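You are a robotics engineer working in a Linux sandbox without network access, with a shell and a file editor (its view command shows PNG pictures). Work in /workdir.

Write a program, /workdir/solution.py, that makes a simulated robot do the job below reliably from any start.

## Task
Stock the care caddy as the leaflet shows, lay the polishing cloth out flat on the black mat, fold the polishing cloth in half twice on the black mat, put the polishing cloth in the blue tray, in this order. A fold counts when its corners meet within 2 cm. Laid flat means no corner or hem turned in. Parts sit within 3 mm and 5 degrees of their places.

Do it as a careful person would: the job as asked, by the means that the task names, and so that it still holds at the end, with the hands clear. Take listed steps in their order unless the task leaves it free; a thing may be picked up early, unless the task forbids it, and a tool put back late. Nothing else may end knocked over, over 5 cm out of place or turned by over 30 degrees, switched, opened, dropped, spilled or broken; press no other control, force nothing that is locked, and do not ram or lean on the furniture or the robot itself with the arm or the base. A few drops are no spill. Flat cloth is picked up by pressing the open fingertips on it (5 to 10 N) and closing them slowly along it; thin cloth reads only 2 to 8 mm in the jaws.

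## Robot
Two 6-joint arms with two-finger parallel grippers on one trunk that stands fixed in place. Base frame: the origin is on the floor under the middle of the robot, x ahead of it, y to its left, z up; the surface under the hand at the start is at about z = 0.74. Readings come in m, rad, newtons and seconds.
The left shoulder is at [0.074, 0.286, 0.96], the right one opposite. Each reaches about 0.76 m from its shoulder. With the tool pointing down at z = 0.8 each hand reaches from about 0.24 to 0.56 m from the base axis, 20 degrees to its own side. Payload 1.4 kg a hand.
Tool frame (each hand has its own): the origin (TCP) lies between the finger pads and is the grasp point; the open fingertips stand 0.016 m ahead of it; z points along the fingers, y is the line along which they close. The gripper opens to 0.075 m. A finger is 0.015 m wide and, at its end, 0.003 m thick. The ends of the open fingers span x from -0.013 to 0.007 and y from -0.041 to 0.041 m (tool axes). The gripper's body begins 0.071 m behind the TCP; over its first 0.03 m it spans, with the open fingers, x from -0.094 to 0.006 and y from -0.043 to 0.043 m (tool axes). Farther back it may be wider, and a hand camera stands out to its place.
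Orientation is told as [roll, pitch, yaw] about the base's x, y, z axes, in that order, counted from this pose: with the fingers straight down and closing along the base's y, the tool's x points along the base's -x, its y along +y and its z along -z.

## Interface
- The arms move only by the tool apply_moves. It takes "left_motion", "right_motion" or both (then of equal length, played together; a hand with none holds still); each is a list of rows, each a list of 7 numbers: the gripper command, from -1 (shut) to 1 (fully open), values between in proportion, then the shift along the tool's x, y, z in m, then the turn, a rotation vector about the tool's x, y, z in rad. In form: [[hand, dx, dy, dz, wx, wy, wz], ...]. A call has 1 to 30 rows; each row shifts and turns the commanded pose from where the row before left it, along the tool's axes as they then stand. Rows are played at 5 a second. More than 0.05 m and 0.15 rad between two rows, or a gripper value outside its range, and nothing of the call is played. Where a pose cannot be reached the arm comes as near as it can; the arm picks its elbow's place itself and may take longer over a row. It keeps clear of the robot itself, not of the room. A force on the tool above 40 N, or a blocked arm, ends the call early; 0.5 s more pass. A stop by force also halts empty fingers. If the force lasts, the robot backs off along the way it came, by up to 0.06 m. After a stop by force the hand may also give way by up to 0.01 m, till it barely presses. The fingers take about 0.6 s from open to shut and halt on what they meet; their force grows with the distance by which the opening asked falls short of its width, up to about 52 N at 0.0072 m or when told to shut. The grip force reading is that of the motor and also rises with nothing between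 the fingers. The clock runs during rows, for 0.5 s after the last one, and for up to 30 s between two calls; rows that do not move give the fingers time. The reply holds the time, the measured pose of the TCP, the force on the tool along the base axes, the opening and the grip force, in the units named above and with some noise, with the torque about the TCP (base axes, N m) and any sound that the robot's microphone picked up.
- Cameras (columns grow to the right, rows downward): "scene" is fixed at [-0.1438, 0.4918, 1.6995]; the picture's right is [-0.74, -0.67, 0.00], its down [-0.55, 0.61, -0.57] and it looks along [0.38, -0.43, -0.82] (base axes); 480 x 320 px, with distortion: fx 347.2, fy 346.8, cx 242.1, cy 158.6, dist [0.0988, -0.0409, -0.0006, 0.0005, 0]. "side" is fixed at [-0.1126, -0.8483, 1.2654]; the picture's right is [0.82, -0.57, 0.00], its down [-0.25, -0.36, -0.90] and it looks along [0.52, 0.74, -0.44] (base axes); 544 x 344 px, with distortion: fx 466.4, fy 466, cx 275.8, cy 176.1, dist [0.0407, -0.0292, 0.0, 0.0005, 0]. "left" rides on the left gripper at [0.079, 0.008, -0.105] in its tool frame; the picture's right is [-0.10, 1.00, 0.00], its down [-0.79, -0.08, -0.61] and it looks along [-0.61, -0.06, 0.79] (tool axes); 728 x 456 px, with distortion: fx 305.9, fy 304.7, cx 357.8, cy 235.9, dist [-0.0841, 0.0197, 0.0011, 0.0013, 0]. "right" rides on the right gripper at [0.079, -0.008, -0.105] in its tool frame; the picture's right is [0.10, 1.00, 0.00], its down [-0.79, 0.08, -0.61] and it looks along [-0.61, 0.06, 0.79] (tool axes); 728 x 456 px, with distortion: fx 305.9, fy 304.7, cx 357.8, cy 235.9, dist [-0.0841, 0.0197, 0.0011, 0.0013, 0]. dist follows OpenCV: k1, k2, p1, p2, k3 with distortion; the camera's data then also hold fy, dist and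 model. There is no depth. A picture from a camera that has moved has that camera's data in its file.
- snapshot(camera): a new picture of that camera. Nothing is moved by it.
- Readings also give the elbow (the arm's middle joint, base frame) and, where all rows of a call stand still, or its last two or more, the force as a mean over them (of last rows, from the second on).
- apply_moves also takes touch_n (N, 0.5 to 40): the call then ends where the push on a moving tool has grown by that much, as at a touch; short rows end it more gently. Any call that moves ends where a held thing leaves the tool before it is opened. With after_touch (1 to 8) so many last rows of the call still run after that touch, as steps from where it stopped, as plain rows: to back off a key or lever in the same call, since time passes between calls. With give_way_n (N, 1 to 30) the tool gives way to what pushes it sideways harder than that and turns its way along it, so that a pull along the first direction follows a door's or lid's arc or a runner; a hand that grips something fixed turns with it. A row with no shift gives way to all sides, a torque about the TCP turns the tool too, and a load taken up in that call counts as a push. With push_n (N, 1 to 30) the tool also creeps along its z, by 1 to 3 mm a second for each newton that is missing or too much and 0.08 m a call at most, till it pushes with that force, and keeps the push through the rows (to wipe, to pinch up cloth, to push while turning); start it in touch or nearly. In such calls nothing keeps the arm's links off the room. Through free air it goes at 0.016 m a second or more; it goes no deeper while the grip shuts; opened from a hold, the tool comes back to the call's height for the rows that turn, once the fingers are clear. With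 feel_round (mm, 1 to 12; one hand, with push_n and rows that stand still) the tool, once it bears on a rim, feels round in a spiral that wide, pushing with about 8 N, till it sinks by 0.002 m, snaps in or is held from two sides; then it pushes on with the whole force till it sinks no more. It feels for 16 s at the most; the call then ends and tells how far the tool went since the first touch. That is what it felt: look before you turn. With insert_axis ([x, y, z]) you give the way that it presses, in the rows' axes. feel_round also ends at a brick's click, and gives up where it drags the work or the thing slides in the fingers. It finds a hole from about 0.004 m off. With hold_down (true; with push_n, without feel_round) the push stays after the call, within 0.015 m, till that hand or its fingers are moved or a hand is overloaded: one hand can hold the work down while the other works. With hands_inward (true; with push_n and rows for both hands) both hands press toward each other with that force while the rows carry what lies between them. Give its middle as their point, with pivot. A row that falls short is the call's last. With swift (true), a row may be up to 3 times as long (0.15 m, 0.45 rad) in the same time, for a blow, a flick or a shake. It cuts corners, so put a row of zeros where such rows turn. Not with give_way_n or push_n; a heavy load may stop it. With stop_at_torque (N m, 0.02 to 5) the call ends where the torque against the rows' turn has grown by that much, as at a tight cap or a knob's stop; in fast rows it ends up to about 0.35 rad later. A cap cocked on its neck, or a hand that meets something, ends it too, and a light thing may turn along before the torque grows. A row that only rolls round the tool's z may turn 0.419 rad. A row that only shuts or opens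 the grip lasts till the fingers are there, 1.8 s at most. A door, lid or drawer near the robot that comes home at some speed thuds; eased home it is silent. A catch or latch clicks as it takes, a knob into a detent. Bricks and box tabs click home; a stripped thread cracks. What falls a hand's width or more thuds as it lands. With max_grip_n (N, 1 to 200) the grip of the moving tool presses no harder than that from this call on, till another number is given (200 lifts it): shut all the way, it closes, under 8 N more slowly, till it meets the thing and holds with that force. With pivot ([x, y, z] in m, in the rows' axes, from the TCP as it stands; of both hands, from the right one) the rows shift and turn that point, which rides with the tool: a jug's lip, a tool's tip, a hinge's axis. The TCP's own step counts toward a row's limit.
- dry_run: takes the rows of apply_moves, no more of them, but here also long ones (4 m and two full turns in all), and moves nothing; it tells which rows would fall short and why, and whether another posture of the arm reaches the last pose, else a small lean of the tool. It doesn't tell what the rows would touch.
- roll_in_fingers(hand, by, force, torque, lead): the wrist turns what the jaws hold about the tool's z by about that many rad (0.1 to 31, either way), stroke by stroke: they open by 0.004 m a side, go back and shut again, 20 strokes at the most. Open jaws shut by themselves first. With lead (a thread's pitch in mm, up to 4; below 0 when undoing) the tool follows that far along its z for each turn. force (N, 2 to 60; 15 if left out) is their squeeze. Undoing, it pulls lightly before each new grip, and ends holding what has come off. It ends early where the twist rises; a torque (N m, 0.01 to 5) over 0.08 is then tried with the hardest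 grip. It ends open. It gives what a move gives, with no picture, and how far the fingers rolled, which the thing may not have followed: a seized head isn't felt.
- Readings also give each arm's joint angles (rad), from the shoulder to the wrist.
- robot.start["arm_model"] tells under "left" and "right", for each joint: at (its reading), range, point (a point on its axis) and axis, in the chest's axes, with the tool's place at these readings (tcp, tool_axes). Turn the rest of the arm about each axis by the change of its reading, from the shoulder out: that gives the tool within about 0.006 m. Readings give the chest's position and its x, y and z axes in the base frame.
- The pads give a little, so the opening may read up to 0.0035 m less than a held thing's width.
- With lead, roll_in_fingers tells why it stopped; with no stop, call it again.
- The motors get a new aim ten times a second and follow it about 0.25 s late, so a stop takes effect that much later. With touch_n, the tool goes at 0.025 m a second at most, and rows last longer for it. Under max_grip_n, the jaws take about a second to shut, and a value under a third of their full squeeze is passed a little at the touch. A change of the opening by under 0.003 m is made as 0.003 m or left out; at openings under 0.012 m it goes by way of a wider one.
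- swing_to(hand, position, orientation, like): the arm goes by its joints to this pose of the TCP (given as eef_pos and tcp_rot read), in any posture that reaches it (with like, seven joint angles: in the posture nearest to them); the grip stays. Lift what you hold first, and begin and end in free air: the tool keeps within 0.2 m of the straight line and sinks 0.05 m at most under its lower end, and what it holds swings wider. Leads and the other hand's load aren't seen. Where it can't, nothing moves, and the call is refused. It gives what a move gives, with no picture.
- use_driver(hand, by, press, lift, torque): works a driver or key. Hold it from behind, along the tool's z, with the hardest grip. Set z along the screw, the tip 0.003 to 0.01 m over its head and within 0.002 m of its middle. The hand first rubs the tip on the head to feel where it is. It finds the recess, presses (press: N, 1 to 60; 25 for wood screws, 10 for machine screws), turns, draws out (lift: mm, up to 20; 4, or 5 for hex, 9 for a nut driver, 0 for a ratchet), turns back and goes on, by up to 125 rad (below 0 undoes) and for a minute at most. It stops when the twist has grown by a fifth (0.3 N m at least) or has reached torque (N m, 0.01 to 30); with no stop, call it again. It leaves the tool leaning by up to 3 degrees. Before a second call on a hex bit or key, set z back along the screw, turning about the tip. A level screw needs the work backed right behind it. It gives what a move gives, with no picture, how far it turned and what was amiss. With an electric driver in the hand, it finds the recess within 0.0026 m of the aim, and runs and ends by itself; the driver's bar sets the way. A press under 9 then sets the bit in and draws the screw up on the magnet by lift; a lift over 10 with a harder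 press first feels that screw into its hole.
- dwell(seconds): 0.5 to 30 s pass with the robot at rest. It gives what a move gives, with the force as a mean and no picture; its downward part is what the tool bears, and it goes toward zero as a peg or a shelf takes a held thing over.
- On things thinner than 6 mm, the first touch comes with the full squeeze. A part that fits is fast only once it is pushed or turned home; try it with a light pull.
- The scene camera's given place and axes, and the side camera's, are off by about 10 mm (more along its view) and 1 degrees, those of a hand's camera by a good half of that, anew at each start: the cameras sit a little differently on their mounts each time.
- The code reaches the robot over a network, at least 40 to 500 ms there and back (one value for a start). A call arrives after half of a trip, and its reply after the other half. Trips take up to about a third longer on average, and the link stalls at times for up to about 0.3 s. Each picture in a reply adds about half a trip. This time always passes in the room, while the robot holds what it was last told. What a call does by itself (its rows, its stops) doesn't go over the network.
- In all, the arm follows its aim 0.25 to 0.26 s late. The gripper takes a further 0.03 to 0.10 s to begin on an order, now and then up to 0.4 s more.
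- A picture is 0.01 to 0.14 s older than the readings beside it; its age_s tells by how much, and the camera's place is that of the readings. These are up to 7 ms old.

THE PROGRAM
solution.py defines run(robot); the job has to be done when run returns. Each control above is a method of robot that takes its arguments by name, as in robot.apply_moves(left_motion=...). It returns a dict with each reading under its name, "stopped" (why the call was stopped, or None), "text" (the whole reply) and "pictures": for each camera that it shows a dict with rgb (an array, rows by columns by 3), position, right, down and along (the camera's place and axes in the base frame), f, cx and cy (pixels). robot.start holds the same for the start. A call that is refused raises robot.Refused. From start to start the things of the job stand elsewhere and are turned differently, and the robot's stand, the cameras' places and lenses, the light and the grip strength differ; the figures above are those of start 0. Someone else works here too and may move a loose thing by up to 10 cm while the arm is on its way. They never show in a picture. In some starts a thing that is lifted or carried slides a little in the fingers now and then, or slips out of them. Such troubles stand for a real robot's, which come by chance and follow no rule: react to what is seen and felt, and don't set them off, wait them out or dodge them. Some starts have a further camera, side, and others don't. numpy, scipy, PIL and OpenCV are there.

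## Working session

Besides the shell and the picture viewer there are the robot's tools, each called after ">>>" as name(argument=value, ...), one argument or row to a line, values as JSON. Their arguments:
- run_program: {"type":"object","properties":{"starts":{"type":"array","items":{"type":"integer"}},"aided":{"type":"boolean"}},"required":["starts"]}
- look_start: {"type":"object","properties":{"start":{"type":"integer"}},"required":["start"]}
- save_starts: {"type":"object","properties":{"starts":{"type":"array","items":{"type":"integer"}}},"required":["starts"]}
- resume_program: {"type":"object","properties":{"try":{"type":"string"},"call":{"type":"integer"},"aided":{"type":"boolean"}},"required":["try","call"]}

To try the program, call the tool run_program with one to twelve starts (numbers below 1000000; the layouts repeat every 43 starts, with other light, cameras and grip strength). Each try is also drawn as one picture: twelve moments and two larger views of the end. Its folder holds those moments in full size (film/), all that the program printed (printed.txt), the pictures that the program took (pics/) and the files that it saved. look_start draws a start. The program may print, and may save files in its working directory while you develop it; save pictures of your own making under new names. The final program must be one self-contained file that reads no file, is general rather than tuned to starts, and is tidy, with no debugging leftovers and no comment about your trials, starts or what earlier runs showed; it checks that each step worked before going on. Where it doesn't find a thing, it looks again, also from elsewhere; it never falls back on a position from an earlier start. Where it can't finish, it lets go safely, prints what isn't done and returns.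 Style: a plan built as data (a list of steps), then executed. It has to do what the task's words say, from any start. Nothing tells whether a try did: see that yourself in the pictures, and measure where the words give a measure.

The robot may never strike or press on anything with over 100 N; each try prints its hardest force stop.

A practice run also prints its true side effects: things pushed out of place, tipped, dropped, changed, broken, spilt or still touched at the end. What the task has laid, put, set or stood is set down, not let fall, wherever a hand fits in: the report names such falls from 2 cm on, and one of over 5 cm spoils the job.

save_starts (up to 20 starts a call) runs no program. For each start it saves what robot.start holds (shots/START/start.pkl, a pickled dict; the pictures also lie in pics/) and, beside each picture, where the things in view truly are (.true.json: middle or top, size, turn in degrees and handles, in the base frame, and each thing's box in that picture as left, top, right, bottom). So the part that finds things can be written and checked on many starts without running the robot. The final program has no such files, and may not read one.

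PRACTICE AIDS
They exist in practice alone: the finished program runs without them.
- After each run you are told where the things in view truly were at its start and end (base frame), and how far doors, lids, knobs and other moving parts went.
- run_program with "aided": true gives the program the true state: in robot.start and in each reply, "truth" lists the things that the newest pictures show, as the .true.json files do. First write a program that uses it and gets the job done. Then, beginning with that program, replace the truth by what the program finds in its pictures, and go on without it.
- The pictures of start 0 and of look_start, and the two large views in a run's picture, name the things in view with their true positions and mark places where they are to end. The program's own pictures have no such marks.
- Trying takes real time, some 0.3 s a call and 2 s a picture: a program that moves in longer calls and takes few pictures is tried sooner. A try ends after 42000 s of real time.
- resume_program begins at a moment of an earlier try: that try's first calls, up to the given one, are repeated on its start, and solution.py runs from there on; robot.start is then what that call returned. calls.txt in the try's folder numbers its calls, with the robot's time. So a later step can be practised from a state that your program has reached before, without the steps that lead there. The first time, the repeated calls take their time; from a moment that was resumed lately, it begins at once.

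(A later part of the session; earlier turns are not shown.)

```bash
cd /workdir && ls dev/x_*.py dev/old* 2>/dev/null | tr '\n' ' '; echo; cut -c1-210 dev/resume.txt | tail -130
```

```text
dev/x_a.py dev/x_c.py dev/x_calib.py dev/x_cloth1.py dev/x_cloth2.py dev/x_cloth3.py dev/x_cloth4.py dev/x_cloth5.py dev/x_common.py dev/x_dev.py dev/x_dry.py dev/x_e.py dev/x_f.py dev/x_fold1.py dev/x_fold2.py dev/x_fold3.py dev/x_fric.py dev/x_g.py dev/x_h.py dev/x_iron.py dev/x_k.py dev/x_late.py dev/x_lib.py dev/x_p.py dev/x_probe.py dev/x_q.py dev/x_r.py dev/x_run.py dev/x_s.py dev/x_sim.py dev/x_smoke.py dev/x_smoke2.py dev/x_stock.py dev/x_t.py dev/x_tw.py dev/x_two.py dev/x_v.py dev/x_w.py 
067 055_start10 83 look();f1(h,45,6,-6,False,LEVEL=0);look('F')
068 055_start10 83 look();f1(h,33,6,-6)
069 055_start10 83 look();f1(h,53,6,-6)
070 055_start10 83 look();f1(h,68,6,-6)
071 055_start10 102 look('F');f2(h);look('G')
072 055_start10 102 look('F');f2(h,s1=40,pre=False,W2=60,F2=7);look('G')
073 055_start9 158 look('F');f2(h);look('G')
074 055_start31 168 look('F');f2(h);look('G')
075 055_start10 102 look('F');f3(h)
076 055_start9 158 look('F');f3(h)
077 055_start31 168 look('F');f3(h)
078 055_start10 102 look('F');f4(h)
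079 055_start31 168 look('F');f4(h,drag=45)
080 055_start10 102 look('F');f5(h)
081 055_start31 168 look('F');f5(h,drag=40,e=7)
082 055_start10 102 look('F');f5(h,stops=(112,76))
083 055_start10 102 look('F');f6(h);look('G')
084 055_start31 168 look('F');f6(h,drag=30,e=7);look('G')
085 055_start9 158 look('F');f6(h);look('G')
086 055_start10 102 look('F');f7(h,ROLL(100));look('G')
087 055_start31 168 look('F');f7(h,ROLL(100));look('G')
088 055_start31 168 look('F');f8(h);look('G')
089 055_start9 158 look('F');f8(h);look('G')
090 055_start31 168 look('F');f8(h);look('G')
091 055_start9 158 look('F');f8(h);look('G')
092 055_start31 168 look('F');f9(h,e=3);look('G')
093 055_start9 158 look('F');f9(h,e=4);look('G')
094 055_start9 158 look('F');f10(h,e=4);look('G')
095 055_start10 102 look('F');f10(h,e=4);look('G')
096 055_start31 168 look('F');e1(h,[(0,10,60,12),(-85,18,60,12),(85,7,45,2)]);look('F')
097 055_start10 102 look('F');e1(h,[(0,18,50,10),(-85,7,60,2),(85,7,45,14)]);look('F')
098 055_start31 168 look('F');f11(h,e=4);look('G')
099 055_start9 158 look('F');f11(h,e=4);look('G')
100 055_start10 102 look('F');f11(h,e=4,W1=36);look('G')
101 055_start31 168 look('F');e2(h,[(0,10,55,14,25),(-85,10,55,14,25),(85,15,55,14,25)]);look('F')
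102 055_start10 102 look('F');e2(h,[(0,10,55,16,-25),(-85,10,55,16,-25),(85,10,55,16,25)]);look('F')
103 055_start9 158 look('F');e2(h,[(0,10,55,18,25),(-85,10,55,18,-25),(85,10,55,18,0)]);look('F')
104 055_start31 148 look();upto(10);plan[9].__dict__.update(tries=1,fall_back=None);plan[8].__dict__.update(fall_back=None);8
105 104_start31 171 look('G');h.fold_again();look('G')
106 055_start9 141 look();upto(10);plan[9].__dict__.update(tries=1,fall_back=None);plan[8].__dict__.update(fall_back=None);8
107 055_start10 83 look();upto(10);plan[9].__dict__.update(tries=1,fall_back=None);plan[8].__dict__.update(fall_back=None);8
108 055_start10 83 look();g1(h,55,(0.41,-0.075));look('F');g2(h);look('G')
109 055_start9 141 look();g1(h,55,(0.39,-0.075));look('F');g2(h);look('G')
110 107_start10 106 look('F');s1(h);look('G')
111 107_start10 106 look('F');s1(h,1);look('G')
112 104_start31 171 look('F');s1(h,-1,yn=45);look('G')
113 107_start10 106 look('F');s2(h,1);look('G')
114 104_start31 171 look('F');s2(h,-1);look('G')
115 107_start10 106 look('F');s3(h,1,lays=(P1,P2,P3));look('G')
116 104_start31 171 look('F');s3(h,-1,lays=(P1,P2,P3));look('G')
117 104_start31 171 look('F');iron(h);look('F');s3(h,-1,lays=(P2,));look('G')
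118 cloth
119 118_start4 258 look('F');p1(h);look('G')
120 118_start4 258 look('F');p1(h,W=70,W2=30);look('G')
121 118_start4 258 look('F');p1(h,W=55,W2=16);look('G')
122 118_start4 258 look('F');p1(h,W=70,W2=30);look('G')
123 118_start4 258 look('F');p1(h,-1,W=74,W2=30,inset=8,roll=63,depth=15);look('G')
124 118_start4 258 look('F');p1(h,W=70,W2=30,aside=-16);look('G')
125 118_start4 258 look('F');p1(h,W=70,W2=30,aside=-5,high=0.6,lead=35);look('G')
126 118_start4 258 look('F');p1(h,W=70,W2=30,twist=35,lead=25);look('G')
127 118_start4 258 look('F');p2(h);look('G')
128 118_start4 258 look('F');p2(h,W=48,edge=4,aside=8,high=0.8,zs=10);look('G')
129 118_start4 258 look('F');p3(h);look('F');p3(h,roll=24,Wi=52,depth=8);look('F')
130 118_start5 123 look();place(h);look();f1(h);look('F')
131 118_start5 123 look();r1(h);look('F')
132 118_start5 123 look();hump1(h,'left',2,3,45,0);hump1(h,'right',1,0,60,0);hump1(h,'left',3,0,55,14);hump1(h,'right',0,3,70,22);look('F')
133 118_start5 123 look();edge1(h,3,32);edge1(h,0,25);edge1(h,2,19);edge1(h,1,13);look('F')
134 118_start5 123 look();m1(h,32,stops=(2,3,4,5,6,7,8,9));look('F')
135 118_start5 123 look();knob(STOPS=[4,5,6,7]);h.fold_once();look('F');h.fold_again();look('G');h.put_away();look('T')
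136 135_start5 155 look('F');h.fold_again();look('G');h.put_away();look('T')
137 135_start5 155 look('F');knob(BESIDE=0.045,SHRINK=0.002);h.fold_again();look('G')
138 135_start5 155 look('F');knob(BESIDE=0.048,SHRINK=0.004,KEEP=0.5);h.fold_again();look('G')
139 135_start5 155 look('F');knob(BESIDE=0.048,SHRINK=0.008,KEEP=1.0,HUMP_TO=0.024,DEEP=0.023,CLEAR=0.002,SHORT=0.028);h.fold_again();look('G')
140 135_start5 155 look('F');rockhump(h,'left');rockhump(h,'right',F=18.0)
141 135_start5 155 look('F');arch2(h);look('G')
142 135_start5 155 look('F');lift2(h);look('G')
143 135_start5 155 look('F');lift2(h);look('G')
144 135_start5 155 look('F');h.fold_again();look('G');h.put_away();look('T')
145 135_start5 155 look('F');h.fold_again();look('G');h.put_away();look('T')
146 135_start5 155 look('F');h.fold_again();look('G');h.put_away();look('T')
147 146_start5 175 again(h);look('G');h.put_away();look('T')
148 146_start5 175 again(h);look('G');h.put_away();look('T')
149 146_start5 175 again(h);look('G')
150 cloth
151 cloth
152 118_start5 123 look();knob(SPARE=0.005);h.fold_once();look('F');far1(h);look('F');far1(h,dy=50);look('F');far1(h,dy=-40,out=-3,W=40);look('F')
153 118_start5 123 look();knob(WATCH=False);h.fold_once();knob(WATCH=True);look('F');sweep(h);nearp(h);checkpoint(c,h);lay2(h,stops=(3,6));look('G')
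154 153_start5 146 look('F');sweep(h,ll=35);nearp(h);checkpoint(c,h);lay2(h,stops=(3,6));look('G')
155 153_start5 146 look('F');sweep(h,ll=32);nearp(h);checkpoint(c,h);lay2(h,stops=(3,6));look('G')
156 118_start5 123 look();f1r(h);look('F');farp(h);strip(h);checkpoint(c,h);lay2(h,stops=(3,),rolls=(0,0),end=0.14);look('G')
157 153_start5 146 look('F');ruck(h);onruck(h);lay1(h,roll=0.4);look('G')
158 153_start5 146 look('F');farstrip(h);nearp(h,ry=0,rl=22,inset=10);checkpoint(c,h);lay2(h,stops=(3,),rolls=(0,0.2),end=0.14);look('G')
159 118_start5 123 look();knob(WATCH=False);h.fold_once();knob(WATCH=True);look('F');h.fold_again();look('G')
160 153_start5 146 look('F');h.fold_again();look('G')
161 153_start5 146 look('F');h.fold_again();look('G');h.put_away();look('T')
162 cloth
163 153_start5 146 look('F');h.fold_again();look('G')
165 153_start5 146 look('F');series(h,1,2);series(h,2,1)
166 153_start5 146 look('F');knob(FORCED=0);h.fold_again();look('G')
167 153_start5 146 look('F');knob(FORCED=0);h.fold_again();look('G')
168 cloth
169 168_start248 134 look('F');h.fold_again();look('G');h.settle();look('G')
170 168_start248 134 look('F');h.fold_again();look('G');h.settle();look('G')
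171 168_start248 134 look('F');knob(FAR_WIDTH=0.062,FAR_INSET=0.016,WATCH=['lay3']);h.fold_again();look('G')
172 168_start248 134 look('F');knob(WATCH=[]);h.fold_again();look('G');h.settle();look('G');peel(h,look)
173 168_start248 111 look();knob(NEAREST=0.367,WATCH=[]);h.fold_once();look('F');flip(h);look('G');rehang(h);look('G')
```

```bash
cd /workdir && cat dev/x_s.py | cut -c1-260 | head -70; for r in 110 111 112 113 114 115 116 117 157; do echo "== $r"; grep -hE "STATE|ST |ERROR" runs/${r}_*/log.txt | cut -c1-230 | tail -7; done
```

```text
def slanted(h, side, point, yaw, width, want=0.0, roll=0.0, rolls=(0, -10, 10, -20, 20, -30, 30), skip=()):
    """poses with the tips at a point closing across yaw, sorted by how far they lean; roll>0 tips the top of the hand outward"""
    sign = h.hands[side].sign
    g = np.array(list(itertools.product(range(-25, 61, 5), rolls)), float); r = np.radians(g + [0, roll])
    poses = with_tips_at(point, rot(yaw*UP) @ rot(np.outer(-sign*r[:, 1], [1, 0, 0])) @ tool_axes(0*r[:, 0], r[:, 0]))
    ok = h.cell.room_at(side, poses, width) > 0.003
    cost = (g[:, 0] - want)**2 + 3*g[:, 1]**2
    return [(cost[i], poses[i], (int(g[i, 0]), int(g[i, 1] + roll))) for i in np.argsort(cost) if ok[i]]
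def duo(h, points, yaws, width, **k):
    c = h.cell; found = [[(cost, p, c.bulk_at(s, [p], width), n) for cost, p, n in slanted(h, s, points[s], yaws[s], width, **k)[:14]] for s in SIDES]
    for l, r in sorted(itertools.product(*found), key=lambda pair: pair[0][0] + pair[1][0]):
        if between(l[2], r[2]).min() > 0.008: _STATE.setdefault('pairs', []).append((l[3], r[3])); return dict(left=l[1], right=r[1])
    raise Hindered(f'no pair {[I(p) for p in points.values()]} {[len(f) for f in found]}')
def pairs(): return ' '.join('%d,%d/%d,%d' % (*a, *b) for a, b in _STATE.pop('pairs', []))
def f1_plan(h, far, way, middle, yaw, half=0.1245, W=0.045):
    near = other_side(far); sg = {far: 1, near: -1}
    both = lambda p, y, w, half=half, **k: duo(h, {s: p + sg[s]*half*level(y) for s in SIDES}, dict.fromkeys(SIDES, y), w, **k)
    first = both(middle, yaw, W + 0.005, rolls=(0,))
    end = np.array([np.clip(0.43, h.middle[0] - 0.033, h.middle[0] + 0.035), np.clip(0.07*way, h.middle[1] + min(0.04*way, 0.15*way), h.middle[1] + max(0.04*way, 0.15*way)), MAT_Z])
    st = [(middle + [(end[0] - middle[0])*s, 0, z], yaw*(1 - s)) for z, s in ((0.07, 0.3), (0.13, 0.7), (0.18, 1))] + [(end + [0, -way*b, z], 0.0) for b, z in h.FIRST_LAYING]
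    return [first] + [both(p, y, 0.01, half + 0.003) for p, y in st]
def tilted(h, side, point, yaw, width, most=62, level_only=False):
    """poses with the tips at a point, tilted from fingers-down at this yaw, least tilt first"""
    g = np.array([(t, d) for t in range(0, most, 5) for d in ((0, 180) if level_only else range(0, 360, 20)) if t or not d], float); r = np.radians(g)
    poses = with_tips_at(point, rot(r[:, :1]*level(yaw + r[:, 1] - math.pi/2)) @ tool_axes(yaw))
    ok = h.cell.room_at(side, poses, width) > 0.003
    return g[ok], poses[ok]
def duo2(h, points, yaws, widths, weights=(1, 1), level_only=(False, False), margin=0.008):
    c = h.cell; (gl, pl), (gr, pr) = [tilted(h, s, points[s], yaws[s], widths[s], level_only=lo) for s, lo in zip(SIDES, level_only)]
    if len(gl) and len(gr):
        bl, br = c.bulk_at('left', pl, widths['left']), c.bulk_at('right', pr, widths['right'])
        cost = weights[0]*gl[:, None, 0]**2 + weights[1]*gr[None, :, 0]**2; order = np.argsort(cost, axis=None)
        for k in range(0, len(order), 200):
            i, j = np.unravel_index(order[k:k + 200], cost.shape)
            ok = between((bl[0][:, i], bl[1]), (br[0][:, j], br[1])).min(0) > margin
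            if ok.any():
                i, j = i[ok][0], j[ok][0]; _STATE.setdefault('pairs', []).append((gl[i], gr[j])); return dict(left=pl[i], right=pr[j])
    raise Hindered(f'no pair {[I(p) for p in points.values()]} {len(gl)} {len(gr)}')
def nose(h, side, corner, inward, yaw, W, depth, F, pose=None, lift=0.02):
    cell = h.cell; point = at_height(corner + depth*inward, MAT_Z)
    if pose is None:
        pose = with_tips_at(point, tool_axes(yaw, h.on_table(side, point, [yaw], W)[0])); h.hover({side: pose}, W, 0.07)
    else: cell.travel({side: cell.above(side, pose, 0.07)}, {side: W}, rest=1)
    k0 = corners(); i = np.argsort(np.linalg.norm(k0 - corner, axis=1))[:2]; isk = np.linalg.norm(k0[i[0]] - corner) < 0.04
    seen = k0[i].mean(0) if isk else corner
    pose = shifted(pose, (seen + depth*inward - tips_of(pose))*[1, 1, 0])
    h.pinch({side: pose}, W, F, lift); cell.look(side); k = corners(); o = cell.tips(side); B = np.array([inward, np.cross(UP, inward), UP])
    say('   nose', side[0], 'lean', round(math.degrees(math.acos(-pose[2, 2]))), *(['before', *[I(B @ (k0[j] - tips_of(pose))) for j in i], 'held', *[I(B @ (k[j] - o)) for j in i]] if isk else []), f'w {h.hands[side].width*1000:.1f}')
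    return pose, i
def s1(h, e=-1, W=62, depth=22, F=7.0, yn=90, drag=40, high=125, stop=0, over=0, op=30, Wn=45):
    cell, quad = h.cell, h.quad; R = math.radians; W /= 1000; depth /= 1000; Wn /= 1000
    A, B = ('left', 'right') if e < 0 else ('right', 'left'); a, b = (1, 0) if e < 0 else (2, 3); out = np.array([0, e, 0.0])
    pl, top = nose(h, A, quad.corners[a], quad.inwards[a], heading(-quad.inwards[a]), W, depth, F)
    yaws = {A: heading(-quad.inwards[a]), B: quad.yaw - e*R(yn)}; near = at_height(quad.corners[b] + depth*quad.inwards[b], MAT_Z); far = tips_of(pl)
    both = duo2(h, {A: far + 0.025*UP, B: near}, yaws, {A: 0.005, B: Wn}, level_only=(e > 0, e < 0), margin=0.012); say('  ', pairs())
    cell.move({A: both[A]}, speed=0.08, persist=True)
    pr, _ = nose(h, B, quad.corners[b], quad.inwards[b], None, Wn, depth, F, both[B])
    if stop == 1: return
    near = tips_of(pr); half = apart(far, near)/2; mid = (far + near)/2; yaw = heading(far - near); bottom = [j for j in range(4) if j not in top]
    def at(p, y=0.0): return duo2(h, {A: p + half*level(y), B: p - half*level(y)}, {s: v + y - yaw for s, v in yaws.items()}, dict.fromkeys(SIDES, 0.005), margin=0.012)
    def go(ps): h.carry({s: [p[s] for p in ps] for s in SIDES}); say('  ', pairs())
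    def off(y, z): return -y/1000*out + z/1000*UP
    yh = e*np.clip(0.1, e*h.middle[1] + 0.05, e*h.middle[1] + 0.17); top0 = np.array([mid[0], yh, MAT_Z])
    go([at(mid + s*(top0 - mid) + z*UP, yaw*(1 - s)) for s, z in ((0.3, 0.08), (0.7, 0.18), (1, 0.29))]); stage(h, B, 'hang')
    go([at(top0 + off(y, z)) for y, z in ((5, 255), (20, 235), (60, 200), (150, high + 10), (150 + drag, high))]); stage(h, B, 'half')
    if stop == 2: return
    def target():
        k = corners(); return at_height(k[bottom].mean(0) + rot(-yaw*UP) @ (depth*quad.inwards[a]) - half*level(0) + over/1000*out, MAT_Z)
    go([at(target() + off(y, z)) for y, z in ((125, high), (85, 95), (45, 58))]); stage(h, B, 'back')
    go([at(target() + off(y, z)) for y, z in ((15, 28), (0, 14))]); stage(h, B, 'placed')
== 110
[109 t164.4 r139] STATE Fr open 0.5 area 0.0421 sides [143,286,144,296] fill 0.981 dent 2 yaw 1 box [145,296] mat 1 MEET {21:3,30:5}
[120 t180.8 r167] ERROR File "solution.py", line 2815, in first_step | File "solution.py", line 2905, in s1 | File "solution.py", line 2890, in duo2
[123 t185.2 r177] STATE Gr open 0.5 area 0.0419 sides [145,283,143,295] fill 0.971 dent 3 yaw 1 box [146,295] mat 1 MEET {21:2,30:5}
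== 111
[109 t164.4 r5] STATE Fr open 0.5 area 0.0422 sides [143,286,144,297] fill 0.981 dent 2 yaw 1 box [145,296] mat 1 MEET {21:3,30:5}
[134 t201.3 r181]    ST hang 0:[133,11,3] 1:[183,11,-242] 2:[185,19,-249] 3:[130,11,-7] w [0,2]
[138 t207.9 r214]    ST half 0:[131,20,-5] 1:[179,139,-129] 2:[169,154,-129] 3:[126,18,-14] w [0,3]
[141 t212.0 r236]    ST back 0:[138,-1,11] 1:[131,74,-71] 2:[118,86,-70] 3:[131,-2,3] w [0,3]
[143 t215.4 r257]    ST placed 0:[131,17,2] 1:[138,18,-10] 2:[124,31,-7] 3:[126,15,-7] w [0,3]
[148 t227.2 r306] STATE Gr open 0.25 area 0.0192 sides [150,147,133,129] fill 0.895 dent 7 yaw 6 box [149,144] mat 1 at [[1,0,6],[8,-3,-3],[-5,11,-1],[-5,-8,0]] MEET {10:11,20:14,21:19,30:11,31:14,32:19}
== 112
[174 t293.3 r1190] STATE Fr open 0.51 area 0.0416 sides [144,288,142,288] fill 0.975 dent 2 yaw 2 box [146,293] mat 0 MEET {10:3,32:2}
[199 t332.5 r1417]    ST hang 0:[5,3,-260] 1:[-7,8,-266] 2:[18,-6,5] 3:[14,-1,6] w [2,2]
[201 t338.1 r1459]    ST half 0:[31,-147,-120] 1:[11,-160,-123] 2:[16,-7,-6] 3:[13,-4,-1] w [2,2]
[203 t341.5 r1485]    ST back 0:[25,-58,-61] 1:[5,-69,-64] 2:[18,-5,-4] 3:[15,-1,0] w [2,2]
[205 t343.9 r1505]    ST placed 0:[30,-15,-17] 1:[8,-28,-19] 2:[18,-4,-4] 3:[15,-1,0] w [2,2]
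[211 t354.1 r1545] STATE Gr open 0.28 area 0.0221 sides [150,153,145,145] fill 0.927 dent 9 yaw -5 box [155,154] mat 1 at [[11,-3,0],[-14,-17,-2],[1,8,1],[1,12,1]] MEET {10:28,20:14,21:29,30:18,31:32,32:4}
== 113
[109 t164.4 r6] STATE Fr open 0.5 area 0.0422 sides [144,286,144,297] fill 0.981 dent 2 yaw 1 box [145,296] mat 1 MEET {21:3,30:5}
[134 t207.5 r275]    ST top 0:[101,3,-8] 1:[97,-133,-104] 2:[94,-134,-105] 3:[97,7,-12] w [3,2]
[136 t212.1 r318]    ST back 0:[97,1,-9] 1:[100,-40,-57] 2:[97,-40,-58] 3:[94,6,-11] w [3,2]
[138 t215.1 r355]    ST placed 0:[95,3,-12] 1:[99,-10,-19] 2:[96,-9,-21] 3:[92,8,-15] w [3,2]
[143 t228.3 r445] STATE Gr open 0.23 area 0.0175 sides [132,123,163,115] fill 0.877 dent 18 yaw -12 box [158,126] mat 1 at [[17,-1,9],[-2,-10,-6],[-4,-8,-8],[-10,19,5]] MEET {10:25,20:27,21:4,30:33,31:32,32:30}
== 114
[174 t293.3 r6] STATE Fr open 0.51 area 0.0417 sides [144,288,142,289] fill 0.974 dent 2 yaw 2 box [146,294] mat 0 MEET {10:3,32:2}
[197 t337.0 r319]    ST top 0:[-1,134,-96] 1:[0,134,-97] 2:[16,5,-19] 3:[21,4,-9] w [2,3]
[199 t342.5 r366]    ST back 0:[11,44,-49] 1:[12,42,-51] 2:[-2,12,-20] 3:[9,9,-20] w [2,3]
[201 t346.1 r406]    ST placed 0:[18,24,-18] 1:[20,22,-19] 2:[-5,2,-14] 3:[10,8,-17] w [2,3]
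[206 t359.4 r497] STATE Gr open 0.22 area 0.0166 sides [154,115,133,116] fill 0.878 dent 19 yaw 14 box [152,125] mat 0 at [[1,19,-9],[4,17,-10],[-3,-20,1],[-2,-16,18]] MEET {10:3,20:41,21:40,30:45,31:44,32:17}
== 115
[109 t164.6 r7] STATE Fr open 0.5 area 0.0422 sides [143,286,144,296] fill 0.980 dent 2 yaw 1 box [145,296] mat 1 MEET {21:3,30:5}
[153 t241.6 r602] STATE Gr open 0.27 area 0.0221 sides [154,156,135,147] fill 0.888 dent 19 yaw -5 box [153,163] mat 0 at [[5,-2,9],[13,-15,-5],[-19,24,-6],[1,-5,1]] MEET {10:20,20:38,21:50,30:9,31:16,32:35}
== 116
[174 t293.3 r7] STATE Fr open 0.51 area 0.0418 sides [144,288,143,289] fill 0.978 dent 2 yaw 2 box [146,293] mat 0 MEET {10:3,32:2}
[216 t372.7 r642] STATE Gr open 0.24 area 0.0187 sides [151,143,143,112] fill 0.872 dent 5 yaw -8 box [154,140] mat 1 at [[17,22,-4],[7,-15,-4],[-7,3,2],[-18,-10,6]] MEET {10:38,20:31,21:23,30:48,31:27,32:17}
== 117
[174 t293.1 r6] STATE Fr open 0.51 area 0.0417 sides [144,288,142,289] fill 0.974 dent 2 yaw 2 box [146,294] mat 0 MEET {10:3,32:2}
[201 t333.5 r195] STATE Fr open 0.5 area 0.0416 sides [143,285,143,291] fill 0.970 dent 2 yaw 2 box [146,293] mat 0 MEET {10:4,32:2}
[233 t387.6 r591] STATE Gr open 0.27 area 0.0213 sides [161,149,151,132] fill 0.874 dent 11 yaw 1 box [163,150] mat 1 at [[5,7,0],[-26,-17,0],[7,2,0],[14,7,0]] MEET {10:39,20:5,21:38,30:9,31:46,32:8}
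== 157
[159 t297.1 r141]    ST high 0:[69,-144,5] 1:[89,128,1] 2:[82,129,2] 3:[68,-145,7] z 66 w [21] top 75 F [ 0.  0. -1.]
[163 t303.2 r189]    ST left 0:[82,-145,6] 1:[106,130,1] 2:[98,131,2] 3:[81,-146,7] z 80 w [400] top 34 F [ 0. -0. -0.]
[173 t319.2 r309]    ST pinched 0:[27,-122,8] 1:[48,107,1] 2:[40,103,3] 3:[33,-112,10] z 36 w [27] top 67 F [-0.  1. -1.]
[175 t322.4 r335]    ST lay3 0:[59,-16,31] 1:[39,5,26] 2:[36,26,39] 3:[76,0,68] z 159 w [27] top 188 F [ 1. -1. -0.]
[177 t326.1 r363]    ST lay6 0:[70,-55,6] 1:[49,-57,1] 2:[39,-30,10] 3:[79,-15,19] z 104 w [25] top 135 F [ 0.  0. -0.]
[179 t329.4 r385]    ST lay9 0:[58,-130,2] 1:[36,-129,3] 2:[48,-107,4] 3:[76,-97,1] z 17 w [25] top 52 F [-2. -3.  2.]
[185 t348.9 r483] STATE Gr open 0.28 area 0.0221 sides [147,144,149,162] fill 0.889 dent 11 yaw 14 box [157,159] mat 1 at [[5,-12,4],[-17,-14,3],[-8,9,1],[19,18,1]] MAX 48 xy 48
```

```bash
cd /workdir && for r in 135 152 153 154 156 159 160 163 165 166 169 170 171 172; do d=$(ls -d runs/${r}_*); echo "$r $(grep "^$r" dev/resume.txt | cut -d' ' -f2,3) $(head -1 $d/log.txt | cut -c1-24) end $(date -r $d/log.txt +%H:%M)"; done; cat src/g_cloth_sight.py
```

```text
135 118_start5 123 [126 t233.7 r10] STATE S end 00:05
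152 118_start5 123 [126 t233.6 r1057] STATE end 03:49
153 118_start5 123 [126 t233.7 r8] STATE Sr end 03:55
154 153_start5 146 [149 t273.8 r156] STATE  end 04:03
156 118_start5 123 [126 t233.6 r7] STATE Sr end 04:24
159 118_start5 123 [126 t233.7 r10] STATE S end 05:04
160 153_start5 146 [149 t273.9 r9] STATE Fr end 05:17
163 153_start5 146 [149 t273.7 r11] STATE F end 07:02
165 153_start5 146 [149 t273.8 r1841] STATE end 09:54
166 153_start5 146 [149 t273.9 r11] STATE F end 10:00
169 168_start248 134 [137 t195.7 r1082] STATE end 12:17
170 168_start248 134 [137 t195.7 r6] STATE Fr end 12:25
171 168_start248 134 [137 t195.8 r8] STATE Fr end 12:33
172 168_start248 134 [137 t195.7 r8] STATE Fr end 12:53


class Tip:
    """A pointed place on the cloth's outline, the way into the cloth from it, and the chance that it is a corner."""

    def __init__(self, point, inward, index, chance=1.0):
        self.point, self.inward, self.index, self.chance = point, inward, index, chance


class Footprint:
    """The cloth as seen from above, put together from pictures."""

    def __init__(self, views, centre, half, z, things=(), step=0.001, walls=()):
        self.views, self.grid, self.step = views, level_grid([*centre[:2], 0], (half, half), step, z), step
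        lowest = np.full(self.grid.shape[:2], np.inf, np.float32)
        for view in views:
            pixels = view.project(self.grid)
            hidden = np.any([view.hidden] + [view.covered_by(thing.corners(), 4) for thing in things], axis=0)
            seen = sample((~hidden).astype(np.float32), pixels) > 0.99
            lowest = np.where(seen, np.minimum(lowest, sample(view.cached(clothiness), pixels)), lowest)
        for wall in walls:
            lowest[wall.distance(self.grid) < 0] = 0
        self.known = np.isfinite(lowest)
        mask = cv2.morphologyEx((self.known & (lowest > 1)).astype(np.uint8), cv2.MORPH_OPEN, None)
        count, labels, stats, _ = cv2.connectedComponentsWithStats(mask)
        self.area, self.middle, self.outline, self.free = 0.0, np.array(centre), np.zeros((0, 3)), np.zeros(0, bool)
        if count > 1:
            self.mask = ndimage.binary_fill_holes(labels == 1 + np.argmax(stats[1:, cv2.CC_STAT_AREA]))
            self.area = self.mask.sum() * step ** 2
            self.middle = self.grid[self.mask].mean(axis=0)
            self.trace()

    def trace(self):
        """The outline, anticlockwise at even steps, and which of its points are truly the cloth's edge."""
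        contour = max(cv2.findContours(self.mask.astype(np.uint8), cv2.RETR_EXTERNAL, cv2.CHAIN_APPROX_NONE)[0], key=len)[:, 0]
        free = ndimage.binary_erosion(self.known, iterations=3)[contour[:, 1], contour[:, 0]]
        points = ndimage.gaussian_filter1d(self.grid[contour[:, 1], contour[:, 0]], 1.0, axis=0, mode="wrap")
        if np.cross(points - self.middle, np.roll(points, -1, axis=0) - self.middle)[:, 2].sum() < 0:
            points, free = points[::-1], free[::-1]
        run = np.r_[0, np.cumsum(np.linalg.norm(np.diff(points, axis=0, append=points[:1]), axis=1))]
        at = np.arange(0, run[-1], self.step)
        self.outline = np.column_stack([np.interp(at, run, np.r_[column, column[0]]) for column in points.T])
        self.free = np.interp(at, run, np.r_[free, free[0]]) > 0.99

    def at(self, index):
        return self.outline[index % len(self.outline)]

    def straight_run(self, index, way, tolerance=0.004):
        """For how many steps the outline runs straight on from a point."""
        best = 0
        for length in range(20, min(320, len(self.outline) // 2), 5):
            piece = self.at(index + way * np.arange(3, length))
            if np.ptp(piece @ np.cross(UP, unit(piece[-1] - piece[0]))) > tolerance + 0.02 * length * self.step:
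                break
            best = length
        return best

    def tips(self, span=22, widest=2.3):
        if len(self.outline) < 6 * span:
            return []
        back, ahead = (np.roll(self.outline, k, axis=0) - self.outline for k in (span, -span))
        angles = np.arctan2(np.cross(ahead, back)[:, 2], np.sum(ahead * back, axis=1)) % (2 * math.pi)
        sharpest = angles == ndimage.minimum_filter1d(angles, 2 * span + 1, mode="wrap")
        clear = ndimage.minimum_filter1d(self.free, span + 1, mode="wrap")
        found = []
        for i in np.flatnonzero(sharpest & clear & (angles < widest)):
            inward = unit(unit(back[i]) + unit(ahead[i]))
            index = i - 8 + np.argmin(self.at(i + np.arange(-8, 9)) @ inward)
            around = self.mask[np.linalg.norm(self.grid - self.at(index), axis=2) < 0.05].mean()
            odds = math.exp(3.8 - 15.5 * around - 2.6 * max(angles[i] - 1.7, 0) + 34 * self.area)
            found.append(Tip(self.at(index), inward, index, odds / (1 + odds)))
        return found

    def hem_chance(self, first, second):
        """The chance that two tips are the ends of one hem."""
        length, count = apart(first.point, second.point), len(self.outline)
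        run = abs(wrap(first.index - second.index, count)) * self.step
        beside = (self.outline - first.point) @ np.cross(UP, unit(second.point - first.point))
        odds = 4 * first.chance * second.chance * math.exp(
            -18 * min(beside.max(), -beside.min()) - 40 * max(run - 0.3, 0) - 10 * max(0.26 - length, 0) - 89 * max(length - 0.285, 0))
        return odds / (1 + odds)

    @cached_property
    def ruffle(self):
        """How far in from the outline the pictures show hems or pleats on the cloth."""
        depth, found = ndimage.distance_transform_edt(self.mask) * self.step, [0.0]
        for view in self.views:
            pixels = view.project(self.grid)
            cloth = (sample((~view.hidden).astype(np.float32), pixels) > 0.99) & (sample(view.cached(clothiness), pixels) > 0.7)
            edges = ndimage.gaussian_gradient_magnitude(sample(view.cached(shading), pixels), 1.0) > 0.016
            found += list(np.sort(depth[edges & ndimage.binary_erosion(cloth, iterations=6) & self.mask])[-41:-40])
        return max(found)

    def bluntness(self, near, inward, depth=0.01):
        """How much seems cut off the square corner near a place."""
        offsets = self.grid[self.mask] - near
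        within = offsets[np.linalg.norm(offsets, axis=1) < 0.06] @ inward
        return np.sum(within < within.min() + depth) * self.step ** 2 / (2 * depth) - depth / 2 if len(within) else 0.06

    def outermost(self, near, outward, within=0.045):
        """The point of the cloth's edge near a place that lies farthest in a direction, or None if it is not in view."""
        close = np.flatnonzero(np.linalg.norm((self.outline - near)[:, :2], axis=1) < within)
        index = close[np.argmax(self.outline[close] @ outward)] if len(close) else None
        return self.outline[index] if index is not None and self.free[index] and apart(self.outline[index], near) < within - 0.003 else None


class Quad:
    """The four straight sides that best fit a footprint; its corners go anticlockwise from the near right one."""

    def __init__(self, footprint):
        outline = footprint.outline
        box = cv2.boxPoints(cv2.minAreaRect((outline[:, :2] * 1000).astype(np.float32))) / 1000
        box = np.column_stack([box, outline[:4, 2]])
        box = box[np.argsort(heading(box - box.mean(axis=0)))]
        lines, self.dent = [], 0.0
        for start, end, last in zip(box, np.roll(box, -1, axis=0), np.roll(box, 1, axis=0)):
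            along, across = [(outline - start) @ way / (way @ way) for way in (end - start, last - start)]
            on_side = (np.abs(along - 0.5) < 0.36) & (across < 0.5)
            slope, offset = np.polyfit(along[on_side], across[on_side], 1) if on_side.sum() > 10 else (0, 0)
            lines.append(np.cross(*[at_height(start + s * (end - start) + (offset + slope * s) * (last - start), 1) for s in (0, 1)]))
            self.dent = max(self.dent, np.max((across - offset - slope * along)[on_side], initial=0) * apart(start, last))
        meetings = np.cross(lines, np.roll(lines, 1, axis=0))
        self.corners = np.array([at_height(point / point[2], box[0, 2]) for point in meetings])
        self.middle = self.corners.mean(axis=0)
        edges = np.roll(self.corners, -1, axis=0) - self.corners
        self.sides = np.linalg.norm(edges, axis=1)
        self.inwards = np.array([unit(unit(after) - unit(before)) for after, before in zip(edges, np.roll(edges, 1, axis=0))])
        self.missing = np.array([np.min((outline - corner) @ inward) for corner, inward in zip(self.corners, self.inwards)])
        self.blunt = np.array([footprint.bluntness(corner, inward) for corner, inward in zip(self.corners, self.inwards)])
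        self.yaw = heading(edges[0] - edges[2] + np.cross(edges[1] - edges[3], UP))
        self.size = np.array([self.sides[::2].mean(), self.sides[1::2].mean()])
        self.box = np.array([apart(*box[:2]), apart(*box[1:3])])
        self.fill = footprint.area / self.box.prod()


def shading(rgb):
    return log_colours(rgb, 0.7)[..., :2].mean(axis=2)


def clothiness(rgb):
    """Over 1 where the picture shows the yellow cloth."""
    yellow = yellowness(rgb)
    logs = log_colours(rgb)
    tint = np.median(np.append(yellow[(np.abs(yellow) < 0.25) & (np.abs(greenness(rgb)) < 0.1)], 0.0))
    glare = np.clip((np.exp(logs[..., :2].min(axis=2)) - 215) / 30, 0, 1)
    needed = 0.30 - 0.24 * glare
    return (np.minimum((yellow - tint) / needed, 3) * (logs[..., 0] > logs[..., 1] - 0.1)).astype(np.float32)
```

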